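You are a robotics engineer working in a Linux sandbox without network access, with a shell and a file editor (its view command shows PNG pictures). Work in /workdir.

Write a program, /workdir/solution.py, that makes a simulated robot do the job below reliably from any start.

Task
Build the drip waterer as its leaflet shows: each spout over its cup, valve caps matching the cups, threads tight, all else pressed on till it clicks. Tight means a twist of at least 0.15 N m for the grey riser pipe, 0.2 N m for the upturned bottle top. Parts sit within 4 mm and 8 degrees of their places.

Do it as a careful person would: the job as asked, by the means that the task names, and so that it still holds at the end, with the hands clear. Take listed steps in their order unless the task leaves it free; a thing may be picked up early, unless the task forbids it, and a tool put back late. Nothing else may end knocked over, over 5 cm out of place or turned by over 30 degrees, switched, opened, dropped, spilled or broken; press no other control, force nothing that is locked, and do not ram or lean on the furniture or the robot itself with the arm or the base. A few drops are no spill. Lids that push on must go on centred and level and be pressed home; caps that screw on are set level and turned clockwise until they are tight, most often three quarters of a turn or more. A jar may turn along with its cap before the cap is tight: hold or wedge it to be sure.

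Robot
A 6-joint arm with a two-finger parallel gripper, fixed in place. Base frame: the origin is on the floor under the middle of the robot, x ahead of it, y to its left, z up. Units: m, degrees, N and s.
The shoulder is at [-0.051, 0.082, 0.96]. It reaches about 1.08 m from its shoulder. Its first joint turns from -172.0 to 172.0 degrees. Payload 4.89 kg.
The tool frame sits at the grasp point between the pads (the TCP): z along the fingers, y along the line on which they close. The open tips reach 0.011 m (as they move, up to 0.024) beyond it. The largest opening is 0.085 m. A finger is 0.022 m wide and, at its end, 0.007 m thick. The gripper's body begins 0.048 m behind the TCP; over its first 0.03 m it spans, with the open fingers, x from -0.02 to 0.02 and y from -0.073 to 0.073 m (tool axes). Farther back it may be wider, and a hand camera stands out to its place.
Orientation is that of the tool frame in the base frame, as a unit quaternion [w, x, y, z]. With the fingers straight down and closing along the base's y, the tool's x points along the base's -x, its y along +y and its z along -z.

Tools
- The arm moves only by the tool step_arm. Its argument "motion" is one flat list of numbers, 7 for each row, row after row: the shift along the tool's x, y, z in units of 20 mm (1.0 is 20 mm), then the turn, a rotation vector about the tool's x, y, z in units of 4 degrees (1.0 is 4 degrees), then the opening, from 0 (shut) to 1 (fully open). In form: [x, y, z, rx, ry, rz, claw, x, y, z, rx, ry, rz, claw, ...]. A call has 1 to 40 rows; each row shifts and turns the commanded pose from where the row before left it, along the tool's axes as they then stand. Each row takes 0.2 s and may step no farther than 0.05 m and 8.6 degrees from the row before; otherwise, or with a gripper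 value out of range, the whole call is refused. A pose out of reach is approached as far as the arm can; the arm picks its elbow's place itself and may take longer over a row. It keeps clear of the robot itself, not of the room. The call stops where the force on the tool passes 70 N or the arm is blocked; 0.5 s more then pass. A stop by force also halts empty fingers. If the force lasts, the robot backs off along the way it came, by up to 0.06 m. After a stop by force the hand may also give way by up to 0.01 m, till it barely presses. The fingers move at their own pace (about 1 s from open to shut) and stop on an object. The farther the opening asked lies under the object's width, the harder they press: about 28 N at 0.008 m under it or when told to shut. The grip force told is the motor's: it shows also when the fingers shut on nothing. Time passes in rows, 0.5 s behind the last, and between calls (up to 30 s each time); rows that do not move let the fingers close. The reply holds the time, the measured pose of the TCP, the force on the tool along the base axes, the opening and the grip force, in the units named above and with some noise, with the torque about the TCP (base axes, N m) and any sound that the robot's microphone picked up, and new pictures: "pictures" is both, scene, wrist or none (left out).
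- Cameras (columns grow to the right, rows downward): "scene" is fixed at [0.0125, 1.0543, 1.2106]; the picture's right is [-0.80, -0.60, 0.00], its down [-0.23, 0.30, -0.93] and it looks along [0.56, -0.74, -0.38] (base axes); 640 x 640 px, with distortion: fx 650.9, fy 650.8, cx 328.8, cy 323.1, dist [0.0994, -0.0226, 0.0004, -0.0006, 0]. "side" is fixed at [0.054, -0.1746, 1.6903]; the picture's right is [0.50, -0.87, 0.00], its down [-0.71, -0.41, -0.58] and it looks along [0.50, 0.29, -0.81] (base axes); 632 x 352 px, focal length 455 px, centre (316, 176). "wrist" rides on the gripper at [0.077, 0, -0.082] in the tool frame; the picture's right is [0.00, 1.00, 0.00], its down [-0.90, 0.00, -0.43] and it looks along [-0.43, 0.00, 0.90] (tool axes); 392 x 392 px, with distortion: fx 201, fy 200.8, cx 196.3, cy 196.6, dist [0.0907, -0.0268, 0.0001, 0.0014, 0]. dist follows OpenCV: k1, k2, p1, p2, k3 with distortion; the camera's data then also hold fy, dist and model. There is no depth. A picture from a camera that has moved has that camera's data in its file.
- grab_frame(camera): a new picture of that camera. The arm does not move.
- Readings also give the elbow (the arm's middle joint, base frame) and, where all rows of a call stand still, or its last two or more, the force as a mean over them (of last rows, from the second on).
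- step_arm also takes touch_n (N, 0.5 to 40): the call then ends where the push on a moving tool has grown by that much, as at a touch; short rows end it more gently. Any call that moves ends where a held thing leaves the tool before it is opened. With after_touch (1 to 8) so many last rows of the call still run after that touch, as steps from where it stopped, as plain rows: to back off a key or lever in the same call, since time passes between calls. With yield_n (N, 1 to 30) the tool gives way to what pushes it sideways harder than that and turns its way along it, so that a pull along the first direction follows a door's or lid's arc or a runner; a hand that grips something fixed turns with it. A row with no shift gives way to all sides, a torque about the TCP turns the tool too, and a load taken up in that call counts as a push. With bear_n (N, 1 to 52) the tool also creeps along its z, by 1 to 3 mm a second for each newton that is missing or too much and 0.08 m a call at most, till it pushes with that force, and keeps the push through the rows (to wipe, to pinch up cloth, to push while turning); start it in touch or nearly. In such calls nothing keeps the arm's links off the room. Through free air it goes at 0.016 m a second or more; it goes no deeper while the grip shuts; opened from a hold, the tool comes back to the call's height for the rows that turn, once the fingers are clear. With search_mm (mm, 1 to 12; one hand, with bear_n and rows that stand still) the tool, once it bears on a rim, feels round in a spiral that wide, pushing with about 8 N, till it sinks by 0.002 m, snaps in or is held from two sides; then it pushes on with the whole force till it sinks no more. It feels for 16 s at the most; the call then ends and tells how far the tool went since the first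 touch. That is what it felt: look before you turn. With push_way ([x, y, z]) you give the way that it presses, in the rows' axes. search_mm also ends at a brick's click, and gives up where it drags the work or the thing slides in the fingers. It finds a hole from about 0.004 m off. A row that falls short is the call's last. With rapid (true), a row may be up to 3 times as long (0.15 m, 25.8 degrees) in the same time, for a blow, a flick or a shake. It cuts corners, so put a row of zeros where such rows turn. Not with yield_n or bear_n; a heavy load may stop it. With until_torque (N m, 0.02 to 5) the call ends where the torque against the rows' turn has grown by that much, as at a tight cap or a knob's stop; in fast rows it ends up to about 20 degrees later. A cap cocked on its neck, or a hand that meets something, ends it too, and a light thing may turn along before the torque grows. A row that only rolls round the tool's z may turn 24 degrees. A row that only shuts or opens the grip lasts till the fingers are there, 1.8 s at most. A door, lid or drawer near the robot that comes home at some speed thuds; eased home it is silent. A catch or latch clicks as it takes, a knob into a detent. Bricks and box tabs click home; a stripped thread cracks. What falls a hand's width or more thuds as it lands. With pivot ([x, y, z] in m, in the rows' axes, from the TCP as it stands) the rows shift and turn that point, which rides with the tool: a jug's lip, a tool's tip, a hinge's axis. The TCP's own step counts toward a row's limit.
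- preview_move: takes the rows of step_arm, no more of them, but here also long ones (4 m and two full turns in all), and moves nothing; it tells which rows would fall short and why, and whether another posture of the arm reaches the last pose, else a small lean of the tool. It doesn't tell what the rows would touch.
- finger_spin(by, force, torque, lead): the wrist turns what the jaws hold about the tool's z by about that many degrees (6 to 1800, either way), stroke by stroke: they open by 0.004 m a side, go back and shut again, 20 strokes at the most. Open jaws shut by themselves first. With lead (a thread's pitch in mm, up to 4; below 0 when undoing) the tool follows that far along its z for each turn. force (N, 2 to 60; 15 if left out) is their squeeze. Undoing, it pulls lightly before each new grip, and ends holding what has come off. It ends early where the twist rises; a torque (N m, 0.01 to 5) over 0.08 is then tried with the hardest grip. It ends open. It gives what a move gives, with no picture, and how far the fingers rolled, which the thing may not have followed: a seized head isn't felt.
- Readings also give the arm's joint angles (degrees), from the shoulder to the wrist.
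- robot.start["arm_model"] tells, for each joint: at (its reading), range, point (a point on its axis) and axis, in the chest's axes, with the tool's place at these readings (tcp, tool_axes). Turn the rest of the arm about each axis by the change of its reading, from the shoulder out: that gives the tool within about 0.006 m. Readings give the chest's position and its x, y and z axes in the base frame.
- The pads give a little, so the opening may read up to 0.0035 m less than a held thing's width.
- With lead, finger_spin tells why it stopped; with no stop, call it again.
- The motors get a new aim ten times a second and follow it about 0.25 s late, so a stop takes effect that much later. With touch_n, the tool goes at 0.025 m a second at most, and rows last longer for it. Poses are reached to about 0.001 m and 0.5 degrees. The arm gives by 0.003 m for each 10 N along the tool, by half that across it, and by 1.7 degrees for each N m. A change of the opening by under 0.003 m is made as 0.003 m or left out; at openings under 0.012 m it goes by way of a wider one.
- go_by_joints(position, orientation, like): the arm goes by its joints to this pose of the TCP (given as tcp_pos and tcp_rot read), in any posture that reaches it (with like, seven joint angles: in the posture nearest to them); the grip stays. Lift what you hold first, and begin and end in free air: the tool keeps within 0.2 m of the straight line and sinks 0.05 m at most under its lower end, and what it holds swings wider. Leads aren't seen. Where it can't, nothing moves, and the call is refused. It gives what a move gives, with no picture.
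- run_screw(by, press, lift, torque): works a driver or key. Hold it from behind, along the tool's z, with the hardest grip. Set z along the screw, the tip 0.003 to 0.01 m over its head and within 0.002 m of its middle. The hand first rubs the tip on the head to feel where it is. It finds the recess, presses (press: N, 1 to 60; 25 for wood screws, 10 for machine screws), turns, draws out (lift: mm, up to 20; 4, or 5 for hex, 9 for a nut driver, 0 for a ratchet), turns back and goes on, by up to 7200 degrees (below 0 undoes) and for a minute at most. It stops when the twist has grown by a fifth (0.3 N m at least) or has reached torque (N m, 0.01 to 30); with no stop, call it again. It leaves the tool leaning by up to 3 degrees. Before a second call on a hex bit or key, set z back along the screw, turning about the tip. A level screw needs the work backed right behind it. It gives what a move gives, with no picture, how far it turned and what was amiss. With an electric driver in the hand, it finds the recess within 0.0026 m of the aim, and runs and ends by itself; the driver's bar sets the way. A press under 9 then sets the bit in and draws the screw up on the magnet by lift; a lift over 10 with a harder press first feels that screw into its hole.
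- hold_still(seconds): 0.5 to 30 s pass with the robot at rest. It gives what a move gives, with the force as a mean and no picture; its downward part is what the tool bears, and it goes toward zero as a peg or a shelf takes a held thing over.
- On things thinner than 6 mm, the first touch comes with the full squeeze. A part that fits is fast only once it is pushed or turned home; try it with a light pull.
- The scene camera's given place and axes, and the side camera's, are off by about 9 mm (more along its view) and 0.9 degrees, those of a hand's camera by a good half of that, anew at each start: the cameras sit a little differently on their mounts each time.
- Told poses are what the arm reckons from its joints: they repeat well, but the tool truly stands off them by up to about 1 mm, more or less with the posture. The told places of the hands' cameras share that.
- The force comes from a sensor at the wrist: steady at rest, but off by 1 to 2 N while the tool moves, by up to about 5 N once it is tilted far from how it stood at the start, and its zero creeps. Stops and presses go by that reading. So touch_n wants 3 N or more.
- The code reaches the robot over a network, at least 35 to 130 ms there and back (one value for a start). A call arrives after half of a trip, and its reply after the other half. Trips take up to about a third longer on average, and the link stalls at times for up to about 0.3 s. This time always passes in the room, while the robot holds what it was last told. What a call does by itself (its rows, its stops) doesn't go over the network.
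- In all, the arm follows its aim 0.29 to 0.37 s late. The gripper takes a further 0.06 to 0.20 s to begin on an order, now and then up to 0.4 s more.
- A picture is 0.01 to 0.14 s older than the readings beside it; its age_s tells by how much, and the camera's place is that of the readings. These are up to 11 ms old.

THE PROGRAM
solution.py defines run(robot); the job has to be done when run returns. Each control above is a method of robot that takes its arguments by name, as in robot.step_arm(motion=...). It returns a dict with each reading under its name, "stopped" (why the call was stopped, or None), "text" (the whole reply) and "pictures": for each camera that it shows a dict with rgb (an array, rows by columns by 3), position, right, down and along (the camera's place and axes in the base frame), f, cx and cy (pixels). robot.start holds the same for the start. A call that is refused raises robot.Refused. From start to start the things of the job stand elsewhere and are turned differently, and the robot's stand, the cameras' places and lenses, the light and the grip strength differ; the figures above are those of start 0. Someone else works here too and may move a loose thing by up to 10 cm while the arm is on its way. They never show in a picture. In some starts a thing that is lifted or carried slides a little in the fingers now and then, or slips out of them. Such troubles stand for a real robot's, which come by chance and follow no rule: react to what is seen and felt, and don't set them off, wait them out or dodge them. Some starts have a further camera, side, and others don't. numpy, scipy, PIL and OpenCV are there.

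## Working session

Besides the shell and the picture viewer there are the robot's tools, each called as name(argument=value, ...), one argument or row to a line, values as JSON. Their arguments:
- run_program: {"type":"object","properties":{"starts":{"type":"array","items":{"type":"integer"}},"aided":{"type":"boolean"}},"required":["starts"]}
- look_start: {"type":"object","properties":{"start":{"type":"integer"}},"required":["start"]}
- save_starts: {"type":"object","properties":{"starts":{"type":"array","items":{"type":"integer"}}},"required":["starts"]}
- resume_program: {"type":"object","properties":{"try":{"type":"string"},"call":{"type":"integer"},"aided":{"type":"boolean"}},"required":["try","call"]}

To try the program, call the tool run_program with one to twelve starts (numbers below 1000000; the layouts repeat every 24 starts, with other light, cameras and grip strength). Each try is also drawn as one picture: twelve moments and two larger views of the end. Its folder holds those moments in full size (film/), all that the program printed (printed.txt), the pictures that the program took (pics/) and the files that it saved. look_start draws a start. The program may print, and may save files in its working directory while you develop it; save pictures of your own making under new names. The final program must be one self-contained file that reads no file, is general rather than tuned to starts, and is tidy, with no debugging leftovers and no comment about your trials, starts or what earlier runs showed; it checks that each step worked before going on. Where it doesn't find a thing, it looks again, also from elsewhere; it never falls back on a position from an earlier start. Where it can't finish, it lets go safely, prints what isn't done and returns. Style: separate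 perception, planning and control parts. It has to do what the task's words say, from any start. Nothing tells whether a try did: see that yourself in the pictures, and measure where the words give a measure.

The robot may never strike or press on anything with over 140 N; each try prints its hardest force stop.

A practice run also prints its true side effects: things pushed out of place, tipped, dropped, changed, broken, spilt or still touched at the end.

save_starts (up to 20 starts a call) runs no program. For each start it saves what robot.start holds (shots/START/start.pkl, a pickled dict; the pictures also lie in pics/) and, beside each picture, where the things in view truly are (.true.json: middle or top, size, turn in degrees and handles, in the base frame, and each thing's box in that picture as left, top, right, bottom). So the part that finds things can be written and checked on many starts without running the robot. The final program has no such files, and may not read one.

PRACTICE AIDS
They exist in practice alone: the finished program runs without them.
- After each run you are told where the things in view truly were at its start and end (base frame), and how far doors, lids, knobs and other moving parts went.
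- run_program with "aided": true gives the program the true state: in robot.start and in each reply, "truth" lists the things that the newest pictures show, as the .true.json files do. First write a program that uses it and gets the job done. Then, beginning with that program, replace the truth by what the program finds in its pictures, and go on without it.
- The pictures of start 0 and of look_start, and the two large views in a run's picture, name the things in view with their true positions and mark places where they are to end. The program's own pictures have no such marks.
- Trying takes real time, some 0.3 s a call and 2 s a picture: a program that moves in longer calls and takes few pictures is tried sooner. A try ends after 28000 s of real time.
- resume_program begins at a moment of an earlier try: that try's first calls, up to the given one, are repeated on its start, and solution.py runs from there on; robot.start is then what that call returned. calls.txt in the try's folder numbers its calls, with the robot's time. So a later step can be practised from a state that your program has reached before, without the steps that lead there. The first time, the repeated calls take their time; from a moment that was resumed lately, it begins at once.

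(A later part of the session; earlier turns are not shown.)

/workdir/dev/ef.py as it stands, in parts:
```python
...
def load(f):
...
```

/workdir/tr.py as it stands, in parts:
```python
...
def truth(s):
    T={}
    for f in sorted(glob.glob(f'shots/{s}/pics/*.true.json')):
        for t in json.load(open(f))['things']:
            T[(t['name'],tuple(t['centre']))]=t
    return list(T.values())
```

```bash
cd /workdir; ls; cat lib0.py; cat ex0.py; cat solution.py
```

```text
__pycache__
dev
ex0.py
lib0.py
mont.py
pics
runs
shots
solution.py
start0
tr.py
v
import numpy as np, pickle, time
from scipy.spatial.transform import Rotation as Rot
def quat2R(q): return Rot.from_quat([q[1],q[2],q[3],q[0]]).as_matrix()
def R2quat(R):
    q=Rot.from_matrix(R).as_quat(); return [q[3],q[0],q[1],q[2]]
def Rz(a): return Rot.from_euler('z',a,degrees=True).as_matrix()
def Ry(a): return Rot.from_euler('y',a,degrees=True).as_matrix()
def Rx(a): return Rot.from_euler('x',a,degrees=True).as_matrix()
DOWN=np.diag([-1.,1,-1])
def down(yaw,pitch=0): return Rz(yaw)@DOWN@Ry(pitch)
class Arm:
    def __init__(s,robot):
        s.r=robot; s.last=robot.start; s.sync(); s.claw=1.0; s.log=[]
    def sync(s):
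        s.p=np.array(s.last['tcp_pos']); s.R=quat2R(s.last['tcp_rot'])
    def rows(s,p,R,step=0.04,ang=8):
        dr=Rot.from_matrix(s.R.T@R).as_rotvec()
        n=int(max(1,np.ceil(np.linalg.norm(p-s.p)/step),np.ceil(np.degrees(np.linalg.norm(dr))/ang)))
        out=[];Rc=s.R
        for i in range(n):
            out.append(list(Rc.T@(p-s.p)/n/0.02)+list(np.degrees(dr)/n/4)+[s.claw])
            Rc=Rc@Rot.from_rotvec(dr/n).as_matrix()
        return out
    def go(s,p,R=None,step=0.04,ang=8,**kw):
        p=np.array(p,float); R=s.R if R is None else R
        rows=s.rows(p,R,step,ang)
        for i in range(0,len(rows),40):
            s.last=s.r.step_arm(motion=[float(x) for r in rows[i:i+40] for x in r],**kw)
            if s.last['stopped']: break
        if s.last['stopped']: print('STOP',s.last['stopped']); s.sync()
        else: s.p=p; s.R=R
        return s.last
    def grip(s,w,**kw):
        s.claw=float(np.clip(w/0.085,0,1))
        s.last=s.r.step_arm(motion=[0,0,0,0,0,0,s.claw],**kw); return s.last
    def pic(s,cam='wrist',tag=''):
        r=s.r.grab_frame(camera=cam)
        s.log.append((tag,cam,r)); return r
import cv2
class Cam:
    def __init__(s,p):
        s.rgb=p.get('rgb'); s.C=np.array(p['position'],float)
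        M=np.array([p['right'],p['down'],p['along']],float).T
        u,_,vt=np.linalg.svd(M); s.R=u@vt
        s.f=p['f']; s.fy=p.get('fy',p['f']); s.cx=p['cx']; s.cy=p['cy']; s.d=np.array(p.get('dist',[0]*5),float)
    def proj(s,P):
        q=(np.asarray(P,float)-s.C)@s.R
        z=np.maximum(q[...,2],1e-4); x=q[...,0]/z; y=q[...,1]/z
        r2=x*x+y*y; k1,k2,p1,p2,k3=s.d
        bad=r2>2.6; r2=np.minimum(r2,2.6)
        k=1+r2*(k1+r2*(k2+r2*k3))
        xd=x*k+2*p1*x*y+p2*(r2+2*x*x); yd=y*k+p1*(r2+2*y*y)+2*p2*x*y
        uv=np.stack([s.f*xd+s.cx,s.fy*yd+s.cy],-1); uv[bad]=-1e4
        return uv
    def ray(s,uv):
        uv=np.asarray(uv,float).reshape(-1,1,2)
        K=np.array([[s.f,0,s.cx],[0,s.fy,s.cy],[0,0,1]])
        n=cv2.undistortPointsIter(uv,K,s.d,None,None,(3,50,1e-9)).reshape(-1,2)
        d=np.c_[n,np.ones(len(n))]@s.R.T
        return d/np.linalg.norm(d,axis=1,keepdims=True)
    def onz(s,uv,z):
        d=s.ray(uv); return s.C+d*((z-s.C[2])/d[:,2])[:,None]
def ortho(c,x0,x1,y0,y1,z,res):
    xs=np.arange(x1,x0,-res); ys=np.arange(y1,y0,-res)
    X,Y=np.meshgrid(xs,ys,indexing='ij')
    uv=c.proj(np.stack([X,Y,np.full_like(X,z)],-1)).astype(np.float32)
    return cv2.remap(c.rgb,uv[...,0],uv[...,1],cv2.INTER_CUBIC)
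import sys; sys.path.insert(0,'/workdir')
from lib0 import *
np.set_printoptions(precision=4,suppress=True,linewidth=200)
BIAS=np.array([0.00053,0.0004,-0.0001])
KNOWN={'time_s','tcp_pos','tcp_rot','ft_force','torque','opening','finger_force','joint angles','elbow',"joints allow a turn about the tool's z of",'chest position','chest axes'}
def extra(r): return (' | '.join(l for l in r['text'].split('\n') if l.split(':')[0] not in KNOWN)).replace('the force on the tool changed by as much as was asked; the commanded pose now lies on the row\'s line, as far along as the tool got','TOUCH')
class X(Arm):
    def sync(s):
        s.p=np.array(s.last['tcp_pos'])+BIAS; s.R=quat2R(s.last['tcp_rot'])
    def say(s,tag):
        r=s.last; R=quat2R(r['tcp_rot'])
        print(f"{tag} t={r['time_s']} p={np.round((np.array(r['tcp_pos'])+BIAS)*1000,1)} z={np.round(R[:2,2],3)} F={r['ft_force']} T={r['torque']} o={r['opening']} ff={r['finger_force']} q6={r['joint angles'][-1]} {extra(r)}")
    def mv(s,p,R=None,tag=None,**k):
        s.sync(); r=s.go(p,R,**k); 
        if tag or extra(r): s.say(tag or '')
        s.sync(); return r
    def fine(s,p,R,n=2,tag=None):
        for i in range(n): s.mv(p,R,tag)
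    def call(s,tag,rows,**k):
        s.last=s.r.step_arm(motion=[float(x) for r in rows for x in list(r)+[s.claw]],**k); s.say(tag); s.sync(); return s.last
    def over(s,p,R,z=0.95):
        s.mv([s.p[0],s.p[1],max(z,s.p[2])]); s.mv([p[0],p[1],z],R); s.mv(p,R)
    def shot(s,tag,cam='wrist'):
        r=s.r.grab_frame(camera=cam); s.log.append((tag,dict(s.last,pictures=None),r['pictures'][cam],r.get('truth')))
        pickle.dump(s.log,open('log.pkl','wb')); return r
RB=Rz(-91.994); OB=np.array([0.62028,0.20402,0.72])
def B(x,y,z): return OB+RB@[x,y,z]
STILL=[0]*6
import sys; sys.path.insert(0,'/workdir')
from ex0 import *
def press(a,fs,n=3):
    for f in fs:
        r=a.call('bear %d'%f,[STILL]*n,bear_n=f)
        if 'heard' in r['text']: return True
def run(robot):
    a=X(robot)
    a.over([0.55,0.2,0.9],down(0)); a.say('arrive')
    for k in range(6): a.call('dx.3',[[0.015,0,0,0,0,0]])
    for k in range(4): a.call('dx-.3',[[-0.015,0,0,0,0,0]])
    for k in range(4): a.call('dx1',[[0.05,0,0,0,0,0]])
    for k in range(3): a.call('dx.05',[[0.0025,0,0,0,0,0]])
    for k in range(4): a.call('ry.2',[[0,0,0,0,0.05,0]])
    for k in range(3): a.call('dx.3 touch',[[0.015,0,0,0,0,0]],touch_n=10)
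    for k in range(3): a.call('dz5',[[0,0,0.25,0,0,0]])
    for k in range(3): a.call('dz-5',[[0,0,-0.25,0,0,0]])
    # spout
    Rr=Rz(70.156); a.grip(0.028)
    for i,j in ((3,0),(2,1)):
        s=np.array([0.63701,-0.17754,0.732])+Rr@[0,(i-1.5)*0.06,0]
        g=s+Rr@[0.005,0,0.074]
        a.over(g+[0,0,0.08],down(70.156)); a.shot('pre'); a.fine(g,down(70.156),1); a.grip(0); a.say('grip'); a.shot('held')
        a.call('lift',[[0,0,-0.1,0,0,0]]*3); a.call('lift',[[0,0,-0.25,0,0,0]]*5); a.shot('held')
        h=B(-0.095+0.075*j,0.018,0.044); R=down(-91.994-90); g=h+Rz(-181.994)@[0.003,0,0.074]
        a.mv(a.p+[0,0,0.15]); a.mv(g+[0,0,0.15],down(60)); a.mv(g+[0,0,0.15],R) ; a.mv(g+[0,0,0.022],R,'above'); a.shot('place')
        a.call('touch',[[0,0,0.1,0,0,0]]*20,touch_n=4)
        press(a,(6,10,14,18,22,26)); a.shot('pressed'); a.grip(0.028); a.say('open'); a.mv(g+[0,0,0.1],tag='up'); a.shot('after'); a.mv(g+[0,0,0.15],down(60))
    # drain
    c=np.array([0.40047,0.16155,0.72]); a.grip(0.035)
    a.over(c+[0,0,0.06],down(0)); a.fine(c+[0,0,0.027],down(0),1); a.grip(0.0); a.say('grip')
    h=B(0.178,0.056,0.044)
    a.over(h+[0,0,0.045],down(0)); a.say('above')
    a.call('touch',[[0,0,0.1,0,0,0]]*20,touch_n=4)
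    a.grip(0.035); a.mv(h+[0,0,0.055]); a.grip(0); a.call('touch',[[0,0,0.1,0,0,0]]*20,touch_n=4)
    press(a,(6,10,14,18,22,26,32,38,45)); a.call('more',[STILL]*3,bear_n=40);  a.mv(h+[0,0,0.1],tag='up')
    # pipe
    az=np.degrees(-0.76814); ax=Rz(az)@Ry(90+2.6)@[0,0,1]; o=np.array([0.42657,0.3827,0.7372])
    g=o+ax*0.07+[0,0,0.009]
    a.grip(0.05)
    R=down(az+180,-35); print(R[:,2],R[:,0],ax)
    print(a.r.preview_move(motion=[0,0,0,0,0,0,1.])['text'])
    a.over(g-R[:,2]*0.08,R); a.shot('pre'); a.mv(g,R,'at',touch_n=8); a.grip(0); a.say('grip'); a.shot('held')
```

```bash
cd /workdir; cat dev/ef.py; cat dev/b2.py; cat tr.py mont.py; ls dev runs runs/005_start24
```

```text
"""offline edge fitting with free shape parameters"""
import sys; sys.path.insert(0,'/workdir')
from lib0 import *
from scipy.ndimage import map_coordinates
np.set_printoptions(precision=4,suppress=True,linewidth=200)
def rv(v): return Rot.from_rotvec(v).as_matrix()
def load(f):
    out=[]
    for tag,d,p,t in pickle.load(open(f,'rb')):
        c=Cam(p); c.tag=tag; c.d0=d; c.C0=c.C.copy(); c.R0=c.R.copy(); c.truth=t
        c.img=cv2.GaussianBlur(c.rgb.astype(np.float32),(0,0),0.6)
        m=np.ones(c.rgb.shape[:2],np.uint8)
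        cv2.fillPoly(m,[np.array([[0,290],[85,230],[135,230],[130,330],[110,350],[285,350],[258,330],[255,230],[305,230],[392,290],[392,392],[0,392]])],0)
        m[:3]=0;m[-3:]=0;m[:,:3]=0;m[:,-3:]=0
        c.mask=m; out.append(c)
    return out
def setcal(cams,x):
    for c in cams:
        c.C=c.C0+c.R0@x[:3]; c.R=c.R0@rv(x[3:6])
def circle(c,r,n=40,a0=0,a1=2*np.pi):
    a=np.linspace(a0,a1,n,endpoint=False)
    return np.c_[c[0]+r*np.cos(a),c[1]+r*np.sin(a),np.full(n,c[2])],np.c_[-np.sin(a),np.cos(a),0*a]
def line(p,q,n=20):
    t=np.linspace(0.06,0.94,n)[:,None]; p=np.array(p,float);q=np.array(q,float)
    return p+t*(q-p),np.tile((q-p)/np.linalg.norm(q-p),(n,1))
def rect(x0,x1,y0,y1,z,n=20):
    c=[(x0,y0,z),(x1,y0,z),(x1,y1,z),(x0,y1,z)]
    return [line(c[i],c[(i+1)%4],n) for i in range(4)]
def cat(L): return np.concatenate([l[0] for l in L]),np.concatenate([l[1] for l in L])
def edges(c,P,T,rng,minmag=4):
    uv=c.proj(P); t=c.proj(P+T*1e-4)-uv; t/=np.linalg.norm(t,axis=1,keepdims=True)+1e-12
    n=np.c_[t[:,1],-t[:,0]]
    s=np.arange(-rng-1,rng+1.01,0.25)
    q=(uv[:,None]+n[:,None]*s[None,:,None]).astype(np.float32)
    prof=sum(cv2.remap(c.img,(q[...,0]+k*t[:,None,0]).astype(np.float32),(q[...,1]+k*t[:,None,1]).astype(np.float32),cv2.INTER_CUBIC,borderMode=cv2.BORDER_REPLICATE) for k in(-1,0,1))/3
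    g=np.linalg.norm(prof[:,4:]-prof[:,:-4],axis=2); s=s[2:-2]
    pk=np.zeros_like(g); pk[:,1:-1]=g[:,1:-1]*((g[:,1:-1]>=g[:,2:])&(g[:,1:-1]>=g[:,:-2]))
    i=np.argmax(pk*np.exp(-0.5*(s/(0.7*rng))**2),1); i=np.clip(i,1,len(s)-2); r=np.arange(len(P))
    a,b,d=g[r,i-1],g[r,i],g[r,i+1]; off=s[i]+0.25*np.clip(0.5*(a-d)/(a-2*b+d-1e-9),-1,1)
    ui=np.clip(np.round(uv).astype(int),0,np.array(c.mask.shape[::-1])-1)
    ok=(c.mask[ui[:,1],ui[:,0]]>0)&(pk[r,i]>minmag)
    return uv+n*off[:,None],n,ok*np.minimum(b/15,1),off
def fit(cams,model,x0,free,rngs=(8,5,3,2,2,1.5),verbose=True,prior=None):
    """model(x,cam)->P,T,vis ; x dict ; keys c0..c5 are the calibration"""
    x=dict(x0)
    def cal(x):
        if 'c0' in x: setcal(cams,np.array([x[f'c{i}'] for i in range(6)]))
    for rng in rngs:
        cal(x); obs=[]
        for c in cams:
            P,T,vis=model(x,c); e,n,w,off=edges(c,P,T,rng); obs.append((e,n,w*vis))
        def res(x):
            cal(x); return np.concatenate([((c.proj(model(x,c)[0])-e)*n).sum(1) for c,(e,n,w) in zip(cams,obs)])
        w0=np.concatenate([o[2] for o in obs]); r=res(x)
        J=np.stack([(res({**x,k:x[k]+1e-5})-r)/1e-5 for k in free],1); J[w0==0]=0; r[w0==0]=0
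        bad=np.abs(J).max(1)>1e5; J[bad]=0; w0[bad]=0
        d=np.zeros(len(free))
        for it in range(8):
            w=w0/(1+((r+J@d)/(0.2*rng if it>2 else rng))**2)
            H=J.T@(J*w[:,None])+np.eye(len(free))*1e3
            d=-np.linalg.solve(H,J.T@(w*r))
        for k,v in zip(free,d): x[k]+=v
    cal(x); r=res(x); ok=w0>0
    if verbose: print('n',ok.sum(),'mad px',np.median(abs(r[ok])),{k:round(float(x[k]),5) for k in free})
    return x
def draw(c,P,vis=None,scale=3,crop=None):
    im=cv2.resize(c.rgb[...,::-1],None,fx=scale,fy=scale,interpolation=cv2.INTER_CUBIC)
    uv=c.proj(P); 
    if vis is not None: uv=uv[vis>0]
    for u in (uv+0.5)*scale-0.5:
        if abs(u).max()<5000: cv2.circle(im,(int(round(u[0])),int(round(u[1]))),1,(255,0,255),-1)
    if crop:
        m=((np.median(uv,0)+.5)*scale).astype(int); im=cv2.copyMakeBorder(im,crop,crop,crop,crop,0); m=np.clip(m,0,int(392*scale)); im=im[m[1]:m[1]+2*crop,m[0]:m[0]+2*crop]
    return im
def tile(ims,cols,f='v/a.png'):
    h=max(i.shape[0] for i in ims); w=max(i.shape[1] for i in ims)
    M=np.zeros(((len(ims)+cols-1)//cols*h,cols*w,3),np.uint8)
    for k,i in enumerate(ims): M[k//cols*h:k//cols*h+i.shape[0],k%cols*w:k%cols*w+i.shape[1]]=i
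    cv2.imwrite('/workdir/'+f,M)
def plane(c,o,u,v,u0,u1,v0,v1,res=0.00025,grid=0.01):
    """picture resampled on a plane, with ticks"""
    us=np.arange(u0,u1,res); vs=np.arange(v1,v0,-res); V,U=np.meshgrid(vs,us,indexing='ij')
    uv=c.proj(np.array(o)+U[...,None]*np.array(u)+V[...,None]*np.array(v)).astype(np.float32)
    im=cv2.remap(c.rgb[...,::-1].copy(),uv[...,0],uv[...,1],cv2.INTER_CUBIC)
    for a in np.arange(np.ceil(u0/grid),u1/grid)*grid:
        for b in np.arange(np.ceil(v0/grid),v1/grid)*grid:
            cv2.circle(im,(int(round((a-u0)/res)),int(round((v1-b)/res))),1,(255,0,255),-1)
    for a in np.arange(np.ceil(u0/grid/2),u1/grid/2)*grid*2: cv2.putText(im,f'{a*1000:.0f}',(int((a-u0)/res)-8,12),0,0.4,(0,0,255),1)
    for b in np.arange(np.ceil(v0/grid/2),v1/grid/2)*grid*2: cv2.putText(im,f'{b*1000:.0f}',(0,int((v1-b)/res)+4),0,0.4,(0,0,255),1)
    return im
def inside(prof,r,z):
    p=np.array(prof); q=np.roll(p,-1,0); ins=np.zeros(r.shape,bool)
    for (r0,z0),(r1,z1) in zip(p,q):
        if z0!=z1: ins^=((z0>z)!=(z1>z))&(r<r0+(z-z0)*(r1-r0)/(z1-z0))
    return ins
def sor(prof,eye,ns=8,nc=32,crease=25,skip=()):
    p=np.array(prof,float); d=np.diff(p,axis=0); L=np.linalg.norm(d,axis=1); N=np.c_[d[:,1],-d[:,0]]/L[:,None]
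    rho=np.hypot(eye[0],eye[1]); ph=np.arctan2(eye[1],eye[0]); Ps=[];Ts=[];V=[]
    for i in range(len(d)):
        t=(np.arange(ns)+0.5)/ns; r=p[i,0]+t*d[i,0]; z=p[i,1]+t*d[i,1]
        cs=(r-N[i,1]*(eye[2]-z)/(N[i,0] if abs(N[i,0])>1e-3 else 1e-3))/rho
        for sg in(1,-1):
            a=ph+sg*np.arccos(np.clip(cs,-1,1))
            Ps.append(np.c_[r*np.cos(a),r*np.sin(a),z]); Ts.append(np.c_[d[i,0]*np.cos(a),d[i,0]*np.sin(a),d[i,1]+0*a]/L[i]); V.append((abs(cs)<0.98)*(N[i,0]>0.05)*min(1,L[i]/0.008))
    for i in range(1,len(p)-1):
        P,T=circle((0,0,p[i,1]),p[i,0],nc); a=np.linspace(0,2*np.pi,nc,endpoint=False)
        f=[n[0]*(rho*np.cos(a-ph)-p[i,0])+n[1]*(eye[2]-p[i,1])>0 for n in N[i-1:i+1]]
        sharp=N[i-1]@N[i]<np.cos(np.radians(crease)); convex=np.cross(np.r_[d[i-1],0],np.r_[d[i],0])[2]>0
        v=(f[0]!=f[1])*convex*1.0+(f[0]&f[1])*sharp*convex*0.5
        Ps.append(P);Ts.append(T);V.append(v*(i not in skip))
    P=np.concatenate(Ps);T=np.concatenate(Ts);V=np.concatenate(V).astype(float)
    e=eye-P; e/=np.linalg.norm(e,axis=1,keepdims=True)
    Q=P[:,None]+e[:,None]*np.geomspace(0.002,0.15,24)[None,:,None]
    V*=~inside(p,np.hypot(Q[...,0],Q[...,1])+0.0004,Q[...,2]).any(1)
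    return P,T,V
def posed(prof,R,t,c,**k):
    P,T,V=sor(prof,R.T@(c.C-t),**k); return P@R.T+t,T@R.T,V
def cat3(L): return tuple(np.concatenate([l[i] for l in L]) for i in range(3))
def allcams():
    cams=load('/workdir/runs/006_start0/log.pkl')
    x=pickle.load(open('/workdir/dev/x0.pkl','rb')); setcal(cams,np.array([x[f'c{i}'] for i in range(6)]))
    return cams,x
from ef import *
allc=load('/workdir/runs/006_start0/log.pkl')
cams=allc[:13]
def model(x,c):
    L=[circle((x['h0']+i*x['pitch'],x['hy'],x['zt']),x['hr'],48) for i in range(4)]
    L+=rect(x['tx0'],x['tx1'],x['ty0'],x['ty1'],x['zt'],30)
    n1=sum(len(l[0]) for l in L)
    L+=rect(-x['sx'],x['sx'],-x['sy'],x['sy'],x['zs'],30)
    P,T=cat(L); R=Rz(np.degrees(x['yaw']))
    e=R.T@(c.C0-[x['x'],x['y'],0.72])
    # keep only the edges that hide what lies behind them
    N=np.c_[T[:,1],-T[:,0],0*T[:,0]]; N[:192]*=-1
    vis=(((e-P)*N).sum(1)<0)*1.0
    vis[n1+60:n1+90]=0
    return P@R.T+[x['x'],x['y'],0.72],T@R.T,vis
x=dict(x=0.62,y=0.204,yaw=np.radians(-91.8),h0=-0.096,pitch=0.076,hy=-0.04,zt=0.02,hr=0.0215,tx0=-0.134,tx1=0.17,ty0=-0.076,ty1=-0.006,sx=0.2,sy=0.08,zs=0.014,**{f'c{i}':0. for i in range(6)})
C=[f'c{i}' for i in range(6)]
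x=fit(cams[:10],model,x,['x','y','yaw']+C,rngs=(10,8,6,4,3))
x=fit(cams,model,x,list(x),rngs=(4,3,3,2,2,1.5,1.5))
x=fit(cams,model,x,[k for k in x if k not in('sx','sy')]+[],rngs=(1.5,))
print(np.degrees(x['yaw']))
pickle.dump(x,open('x0.pkl','wb'))
for c in cams:
    y=fit([c],model,x,['x','y','yaw','zt'],rngs=(2,1.5,1.5),verbose=False); print([round((y[k]-x[k])*1000,2) for k in ('x','y','yaw','zt')])
import json,glob,pickle
def truth(s):
    T={}
    for f in sorted(glob.glob(f'shots/{s}/pics/*.true.json')):
        for t in json.load(open(f))['things']:
            T[(t['name'],tuple(t['centre']))]=t
    return list(T.values())
import sys, cv2, numpy as np
def mont(files,out,cols,scale=1.0,crop=None):
    ims=[]
    for f in files:
        im=cv2.imread(f)
        if crop: im=im[crop[1]:crop[3],crop[0]:crop[2]]
        im=cv2.resize(im,None,fx=scale,fy=scale,interpolation=cv2.INTER_CUBIC if scale>1 else cv2.INTER_AREA)
        cv2.putText(im,f[-32:],(3,14),0,0.45,(0,0,255),1)
        ims.append(im)
    h=max(i.shape[0] for i in ims); w=max(i.shape[1] for i in ims)
    rows=(len(ims)+cols-1)//cols
    M=np.zeros((rows*h,cols*w,3),np.uint8)
    for k,i in enumerate(ims): M[k//cols*h:k//cols*h+i.shape[0],k%cols*w:k%cols*w+i.shape[1]]=i
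    cv2.imwrite(out,M)
if __name__=='__main__':
    mont(sys.argv[4:],sys.argv[1],int(sys.argv[2]),float(sys.argv[3]))
dev:
b1.py
b2.py
b3.py
b4.py
b5.py
b6.py
b7.py
b8.py
ef.py
k1.py
x0.pkl

runs:
002_start1
004_start0
005_start24
005_start25
005_start26
005_start27
005_start28
005_start29
005_start30
005_start31
006_start0
007_start0
008_start0

runs/005_start24:
calls.txt
film
film.png
log.pkl
pics
printed.txt
solution.py
```

View /workdir/start0/pics/000_scene.png

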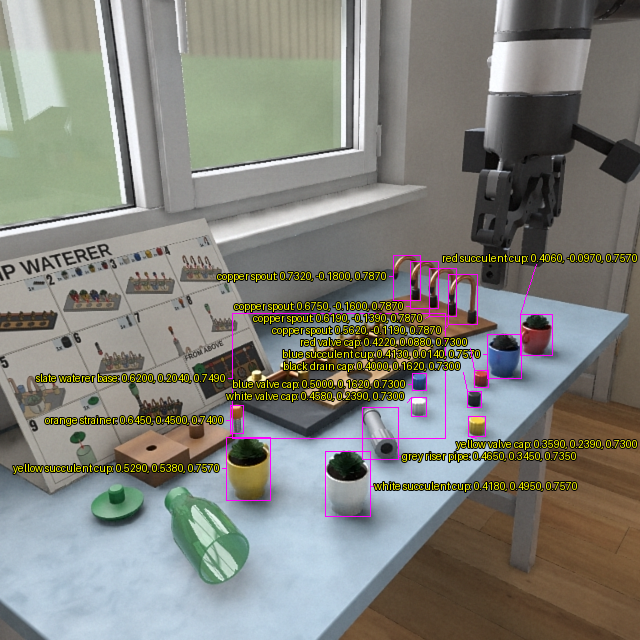

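```bash
cd /workdir; cat runs/005_start24/solution.py; ls runs/005_start24/pics; python3 mont.py v/a.png 4 0.9 runs/005_start25/pics/*wrist.png; cat dev/k1.py | head -60
```

```text
import sys; sys.path.insert(0,'/workdir')
from lib0 import *
def run(robot):
    a=Arm(robot)
    log=[]
    def shot(tag):
        r=a.r.grab_frame(camera='wrist'); log.append((tag,dict(a.last,pictures=None),r['pictures']['wrist'],r.get('truth')))
    base=[t for t in robot.start['truth'] if 'base' in t['name']][0]['centre']
    a.go([a.p[0],a.p[1],1.08])
    for x,y in [(0.42,-0.1),(0.42,0.15),(0.42,0.4),(0.42,0.65),(0.42,0.85),(0.6,0.7),(0.6,0.45),(0.6,0.2),(0.6,-0.05)]:
        r=a.go([x,y,1.08],down(0,-12)); print(x,y,r['tcp_pos'],r['stopped']); shot('survey')
    bx,by=base[:2]
    a.go([bx-0.05,by+0.25,1.08],down(0,-25))
    a.go([bx-0.02,by+0.25,0.98],down(0,-35));shot('leaf')
    pickle.dump(log,open('log.pkl','wb'))
000_scene.json
000_scene.png
000_side.json
000_side.png
000_wrist.json
000_wrist.png
003_wrist.json
003_wrist.png
006_wrist.json
006_wrist.png
008_wrist.json
008_wrist.png
010_wrist.json
010_wrist.png
013_wrist.json
013_wrist.png
015_wrist.json
015_wrist.png
018_wrist.json
018_wrist.png
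020_wrist.json
020_wrist.png
022_wrist.json
022_wrist.png
026_wrist.json
026_wrist.png
from ef import *
for f in ['006_start0','005_start24','005_start25','005_start27']:
    cams=load(f'/workdir/runs/{f}/log.pkl')
    Rs=[quat2R(c.d0['tcp_rot']) for c in cams]
    M=Rot.from_matrix([R.T@c.R for R,c in zip(Rs,cams)]).mean().as_matrix()
    Rs=[c.R@M.T for c in cams]
    D=np.array([c.C-c.d0['tcp_pos'] for c in cams])
    if f=='006_start0':
        A=np.concatenate([np.c_[R,np.eye(3)] for R in Rs]); s=np.linalg.lstsq(A,D.ravel(),rcond=None)[0]; m=s[:3]
        print(s*1000,(A@s-D.ravel()).reshape(-1,3).std(0)*1000); print(M)
    b=np.array([d-R@m for d,R in zip(D,Rs)])*1000; print(f,b.mean(0),b.std(0))
    st=pickle.load(open(f'/workdir/shots/{int(f.split("start")[1])%24}/start.pkl','rb')); am=st['arm_model']
    def fk(q):
        R=np.eye(3); t=np.zeros(3)
        for a,p,d in zip(am['axis'],am['point'],np.radians(np.array(q)-am['at'])):
            Rj=rv(np.array(a)*d); t=t+R@(p-Rj@p); R=R@Rj
        return R@am['tcp']+t+[0,0,0.96],R@np.array(am['tool_axes']).T
    E=np.array([fk(c.d0['joint angles'])[0]-c.d0['tcp_pos'] for c in cams])*1000; print('fk',E.mean(0),E.std(0))
    P,R=fk([0]*7); print(P,R.ravel())
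R=np.eye(3); t=np.zeros(3)
for a,p,d in zip(am['axis'],am['point'],np.radians(-np.array(am['at']))):
    print(R@p+t,R@a); Rj=rv(np.array(a)*d); t=t+R@(p-Rj@p); R=R@Rj
```

View /workdir/v/a.png

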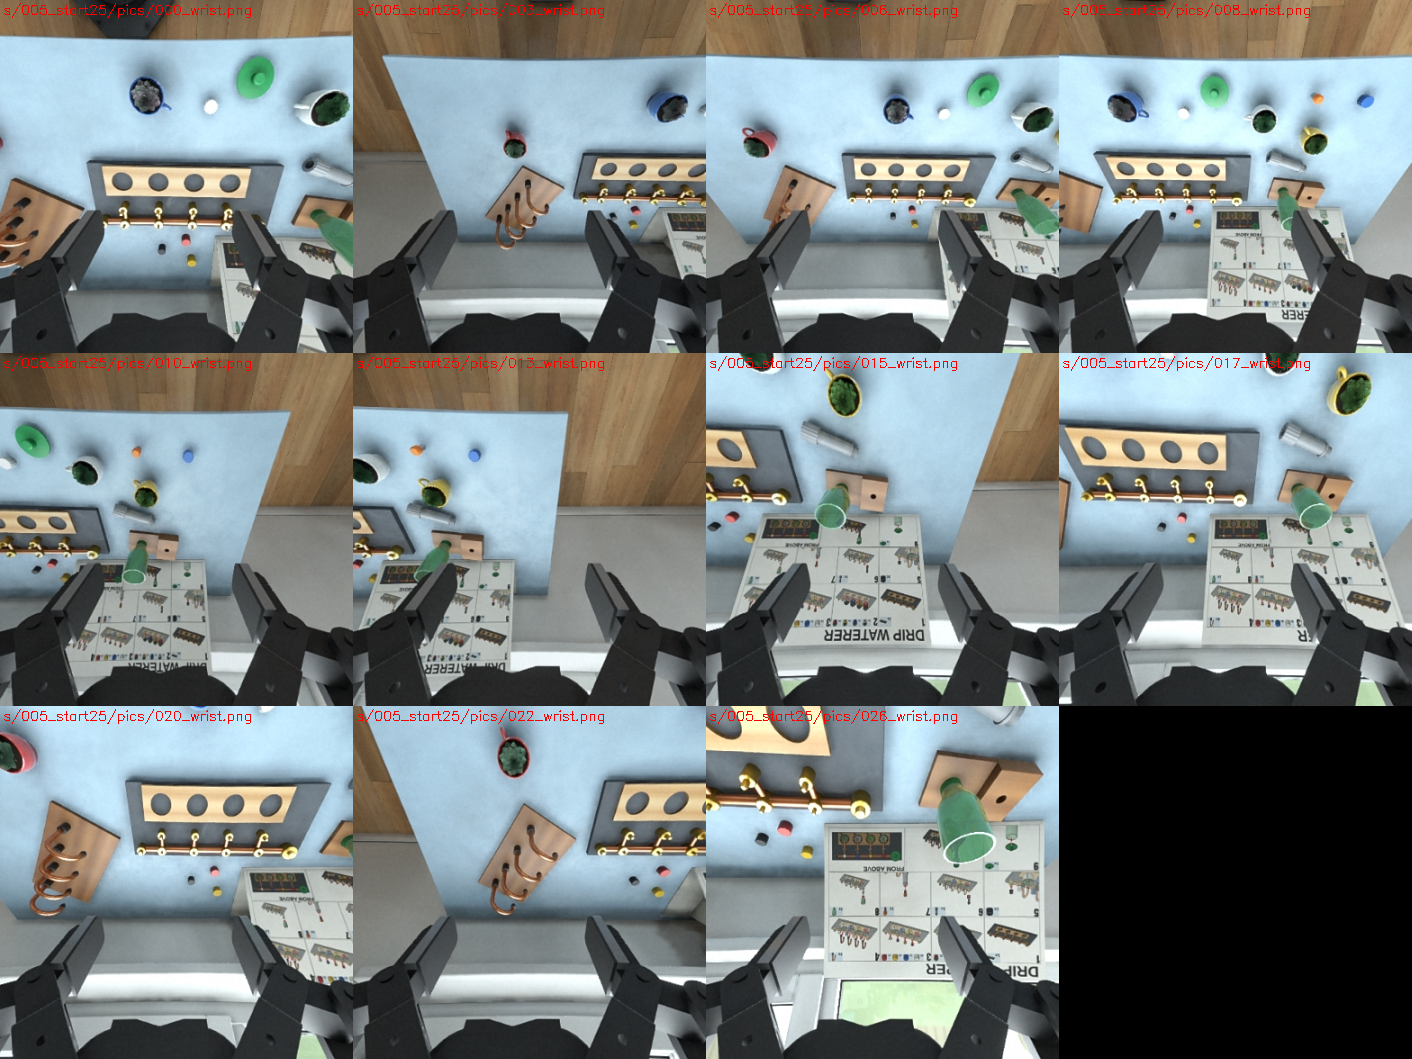

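```bash
cd /workdir; python3 - <<'E'
import pickle,numpy as np
from tr import truth
for s in range(24):
    st=pickle.load(open(f'shots/{s}/start.pkl','rb'))
    b=[t for t in truth(s) if 'base' in t['name']][0]
    print(s,st['chest position'],st['tcp_pos'],st['joint angles'],b['centre'],st['pictures'].get('side',{}).get('position'))
print(st.keys()); print(st['arm_model'])
print(truth(4))
E
```

```text
0 [-0.0, 0.0002, 0.96] [0.2385, 0.4702, 1.0506] [53.8, 0.5, 0.0, 103.1, 103.6, 90.1, 53.7] [0.62, 0.204, 0.749] [ 0.054  -0.1746  1.6903]
1 [-0.0, 0.0, 0.9599] [0.5547, 0.0733, 1.0304] [-7.1, 0.9, 0.0, 105.8, 106.6, 90.0, -7.1] [0.651, 0.246, 0.749] [0.0298 1.1011 1.7722]
2 [0.0, -0.0001, 0.96] [0.3131, 0.3889, 1.0576] [40.2, -5.2, 0.0, 107.5, 102.3, 90.0, 40.2] [0.618, 0.296, 0.749] [ 0.037  -0.4806  1.8278]
3 [0.0, -0.0001, 0.96] [0.2803, 0.3657, 1.0226] [40.5, -9.4, 0.0, 116.4, 106.9, 89.8, 40.6] [0.478, 0.182, 0.749] [-0.0543 -0.7762  1.6057]
4 [-0.0, 0.0, 0.9599] [0.5561, 0.0566, 0.9751] [-9.0, 3.6, 0.0, 111.6, 115.2, 90.0, -9.1] [0.565, 0.172, 0.749] [-0.2734  0.961   1.7264]
5 [-0.0, 0.0001, 0.9599] [0.4138, -0.1263, 1.0732] [-40.5, -19.0, 0.0, 115.8, 96.9, 90.0, -40.5] [0.665, 0.255, 0.749] [-0.1685  1.0972  1.7103]
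6 [0.0001, -0.0, 0.9601] [0.3576, 0.3784, 1.0247] [35.6, -1.6, 0.0, 109.1, 107.5, 90.0, 35.6] [0.706, 0.287, 0.749] [0.1945 0.9201 1.9541]
7 [-0.0001, 0.0, 0.9601] [0.2445, 0.3658, 1.0367] [44.1, -12.6, 0.0, 116.7, 104.1, 89.9, 44.1] [0.555, 0.25, 0.749] [-0.0852 -0.5678  1.6987]
8 [0.0001, 0.0001, 0.9603] [0.4521, 0.1993, 1.0504] [9.2, -8.5, 0.0, 111.5, 102.9, 90.0, 9.2] [0.705, 0.25, 0.749] [0.2174 0.9642 1.5624]
9 [0.0, 0.0001, 0.9602] [0.5968, -0.1117, 1.0495] [-25.9, 6.8, 0.0, 96.6, 103.4, 90.0, -25.9] [0.648, 0.169, 0.749] [0.229  0.8609 1.9528]
10 [-0.0001, 0.0, 0.9599] [0.595, 0.1831, 1.0218] [5.2, 10.1, 0.0, 96.9, 106.9, 90.0, 5.2] [0.583, 0.233, 0.749] [0.008  0.8881 1.4299]
11 [-0.0, -0.0001, 0.96] [0.2836, 0.3985, 1.063] [43.7, -6.4, 0.0, 107.7, 101.3, 90.0, 43.6] [0.608, 0.197, 0.749] [ 0.1761 -0.1852  1.6114]
12 [-0.0001, -0.0002, 0.9599] [0.5265, -0.1529, 0.9882] [-34.0, 1.6, 0.0, 111.6, 113.2, 90.0, -34.0] [0.699, 0.242, 0.749] [0.0393 1.0999 1.8217]
13 [-0.0001, 0.0001, 0.9599] [0.3949, 0.2188, 1.0084] [13.6, -12.9, 0.0, 121.4, 108.5, 90.1, 13.3] [0.613, 0.295, 0.749] [0.3318 0.9233 1.6197]
14 [-0.0, -0.0001, 0.9601] [0.5433, 0.137, 1.0083] [0.3, 2.1, 0.0, 107.9, 110.0, 90.0, 0.4] [0.708, 0.233, 0.749] [0.263  1.     1.9638]
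15 [0.0, -0.0001, 0.96] [0.5418, 0.1434, 0.9656] [1.1, 4.6, 0.0, 112.1, 116.7, 89.9, 1.1] [0.655, 0.32, 0.749] [0.2136 1.2991 1.7708]
16 [0.0001, -0.0002, 0.9599] [0.3561, 0.3203, 0.9723] [29.4, -5.2, 0.0, 120.7, 115.5, 90.0, 29.3] [0.562, 0.215, 0.749] [-0.0396 -0.6532  1.543 ]
17 [0.0001, -0.0001, 0.9598] [0.5367, -0.1064, 0.9771] [-28.5, 1.9, 0.0, 113.0, 115.0, 90.0, -28.5] [0.564, 0.295, 0.749] [-0.2532  1.1021  1.7481]
18 [-0.0, 0.0, 0.9599] [0.4894, 0.3258, 1.0249] [22.8, 6.4, 0.0, 100.7, 107.2, 90.0, 22.8] [0.552, 0.406, 0.749] [0.0068 1.2548 1.7784]
19 [0.0001, 0.0, 0.96] [0.3182, 0.298, 1.032] [29.0, -15.0, 0.0, 119.3, 104.4, 89.6, 29.1] [0.523, 0.38, 0.749] [0.0826 1.1799 1.9737]
20 [0.0, -0.0001, 0.9599] [0.5027, 0.271, 0.9894] [16.5, 5.4, 0.0, 107.4, 112.9, 90.0, 16.5] [0.612, 0.348, 0.749] [-0.1925  1.7637  1.7662]
21 [0.0001, -0.0002, 0.96] [0.5221, -0.0201, 0.9736] [-19.3, -1.5, 0.0, 117.1, 115.6, 90.0, -19.3] [0.555, 0.35, 0.749] [-0.1356  1.1055  1.893 ]
22 [0.0, 0.0001, 0.96] [0.4912, 0.2567, 1.0631] [15.2, 0.0, 0.0, 101.8, 101.8, 90.0, 15.3] [0.506, 0.422, 0.749] [0.1775 1.308  1.4021]
23 [-0.0, -0.0001, 0.96] [0.3881, 0.3589, 1.0485] [31.6, -1.8, 0.0, 105.7, 103.9, 90.0, 31.6] [0.723, 0.199, 0.749] [ 0.2274 -0.3967  1.3786]
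dict_keys(['stopped', 'text', 'time_s', 'tcp_pos', 'tcp_rot', 'ft_force', 'torque', 'opening', 'finger_force', 'joint angles', 'elbow', 'chest position', 'chest axes', 'pictures', 'arm_model'])
{'at': [31.6, -1.78, 0.0, 105.68, 103.95, 90.01, 31.6], 'range': [[-170.0, 170.0], [-95.0, 112.0], [0.0, 0.0], [2.0, 164.0], [-66.0, 273.0], [-170.0, 170.0], [-175.0, 175.0]], 'point': [[0.06, 0.0, 0.0], [-0.0123, 0.1175, 0.0], [-0.0123, 0.1175, 0.0], [0.0451, -0.0009, 0.4248], [0.3692, 0.1984, 0.3306], [0.3027, 0.3066, 0.3306], [0.3879, 0.359, 0.2307]], 'axis': [[0.0, 0.0, 1.0], [-0.524, 0.8517, 0.0], [0.0, 0.0, 0.0], [-0.524, 0.8517, 0.0], [0.524, -0.8517, 0.0], [-0.8517, -0.524, -0.0007], [0.0007, 0.0001, -1.0]], 'slides': [False, False, False, False, False, False, False], 'tcp': [0.388, 0.359, 0.0886], 'tool_axes': [[-1.0, 0.0001, -0.0007], [0.0001, 1.0, 0.0001], [0.0007, 0.0001, -1.0]]}
[{'name': 'slate waterer base', 'centre': [0.565, 0.172, 0.749], 'size': [0.4, 0.16, 0.058], 'yaw': -91.0, 'tilt': 0, 'foot_top_z': [0.72, 0.778], 'box': [137, 91, 396, 206]}, {'name': 'red succulent cup', 'centre': [0.384, -0.074, 0.757], 'size': [0.072, 0.054, 0.074], 'yaw': 145.0, 'tilt': 0, 'foot_top_z': [0.72, 0.794], 'box': [37, -3, 104, 34]}, {'name': 'orange strainer', 'centre': [0.591, 0.618, 0.74], 'size': [0.017, 0.017, 0.041], 'yaw': -124.0, 'tilt': 0, 'foot_top_z': [0.72, 0.761]}, {'name': 'blue succulent cup', 'centre': [0.373, -0.209, 0.757], 'size': [0.072, 0.054, 0.074], 'yaw': 94.0, 'tilt': 0, 'foot_top_z': [0.72, 0.794]}, {'name': 'white succulent cup', 'centre': [0.454, 0.448, 0.757], 'size': [0.072, 0.054, 0.074], 'yaw': -6.0, 'tilt': 0, 'foot_top_z': [0.72, 0.794]}, {'name': 'yellow succulent cup', 'centre': [0.358, 0.534, 0.757], 'size': [0.072, 0.054, 0.074], 'yaw': -177.0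, 'tilt': 0, 'foot_top_z': [0.72, 0.794]}, {'name': 'blue valve cap', 'centre': [0.45, 0.308, 0.73], 'size': [0.023, 0.023, 0.021], 'yaw': 25.0, 'tilt': 0, 'foot_top_z': [0.72, 0.741], 'box': [375, 53, 397, 75]}, {'name': 'yellow valve cap', 'centre': [0.754, 0.176, 0.73], 'size': [0.023, 0.023, 0.021], 'yaw': -148.0, 'tilt': 0, 'foot_top_z': [0.72, 0.741], 'box': [249, 239, 263, 255]}, {'name': 'copper spout', 'centre': [0.56, -0.174, 0.787], 'size': [0.018, 0.075, 0.111], 'yaw': 165.0, 'tilt': 1, 'foot_top_z': [0.731, 0.844], 'box': [-1, 138, 47, 179]}, {'name': 'copper spout', 'centre': [0.502, -0.158, 0.787], 'size': [0.018, 0.075, 0.111], 'yaw': 165.0, 'tilt': 1, 'foot_top_z': [0.731, 0.844], 'box': [-2, 95, 45, 127]}, {'name': 'copper spout', 'centre': [0.618, -0.189, 0.787], 'size': [0.018, 0.075, 0.111], 'yaw': 165.0, 'tilt': 1, 'foot_top_z': [0.731, 0.844], 'box': [-1, 176, 49, 223]}, {'name': 'white valve cap', 'centre': [0.376, 0.242, 0.73], 'size': [0.023, 0.023, 0.021], 'yaw': 111.0, 'tilt': 0, 'foot_top_z': [0.72, 0.741], 'box': [344, -4, 366, 4]}, {'name': 'copper spout', 'centre': [0.676, -0.205, 0.787], 'size': [0.018, 0.075, 0.111], 'yaw': 165.0, 'tilt': 1, 'foot_top_z': [0.731, 0.844], 'box': [-1, 206, 50, 260]}, {'name': 'black drain cap', 'centre': [0.388, 0.357, 0.73], 'size': [0.02, 0.02, 0.02], 'yaw': 24.0, 'tilt': 0, 'foot_top_z': [0.72, 0.74]}, {'name': 'grey riser pipe', 'centre': [0.501, 0.516, 0.775], 'size': [0.032, 0.032, 0.11], 'yaw': -59.0, 'tilt': 0, 'foot_top_z': [0.72, 0.83]}, {'name': 'red valve cap', 'centre': [0.433, 0.2, 0.73], 'size': [0.023, 0.023, 0.021], 'yaw': -89.0, 'tilt': 0, 'foot_top_z': [0.72, 0.741], 'box': [295, 37, 323, 63]}]
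```

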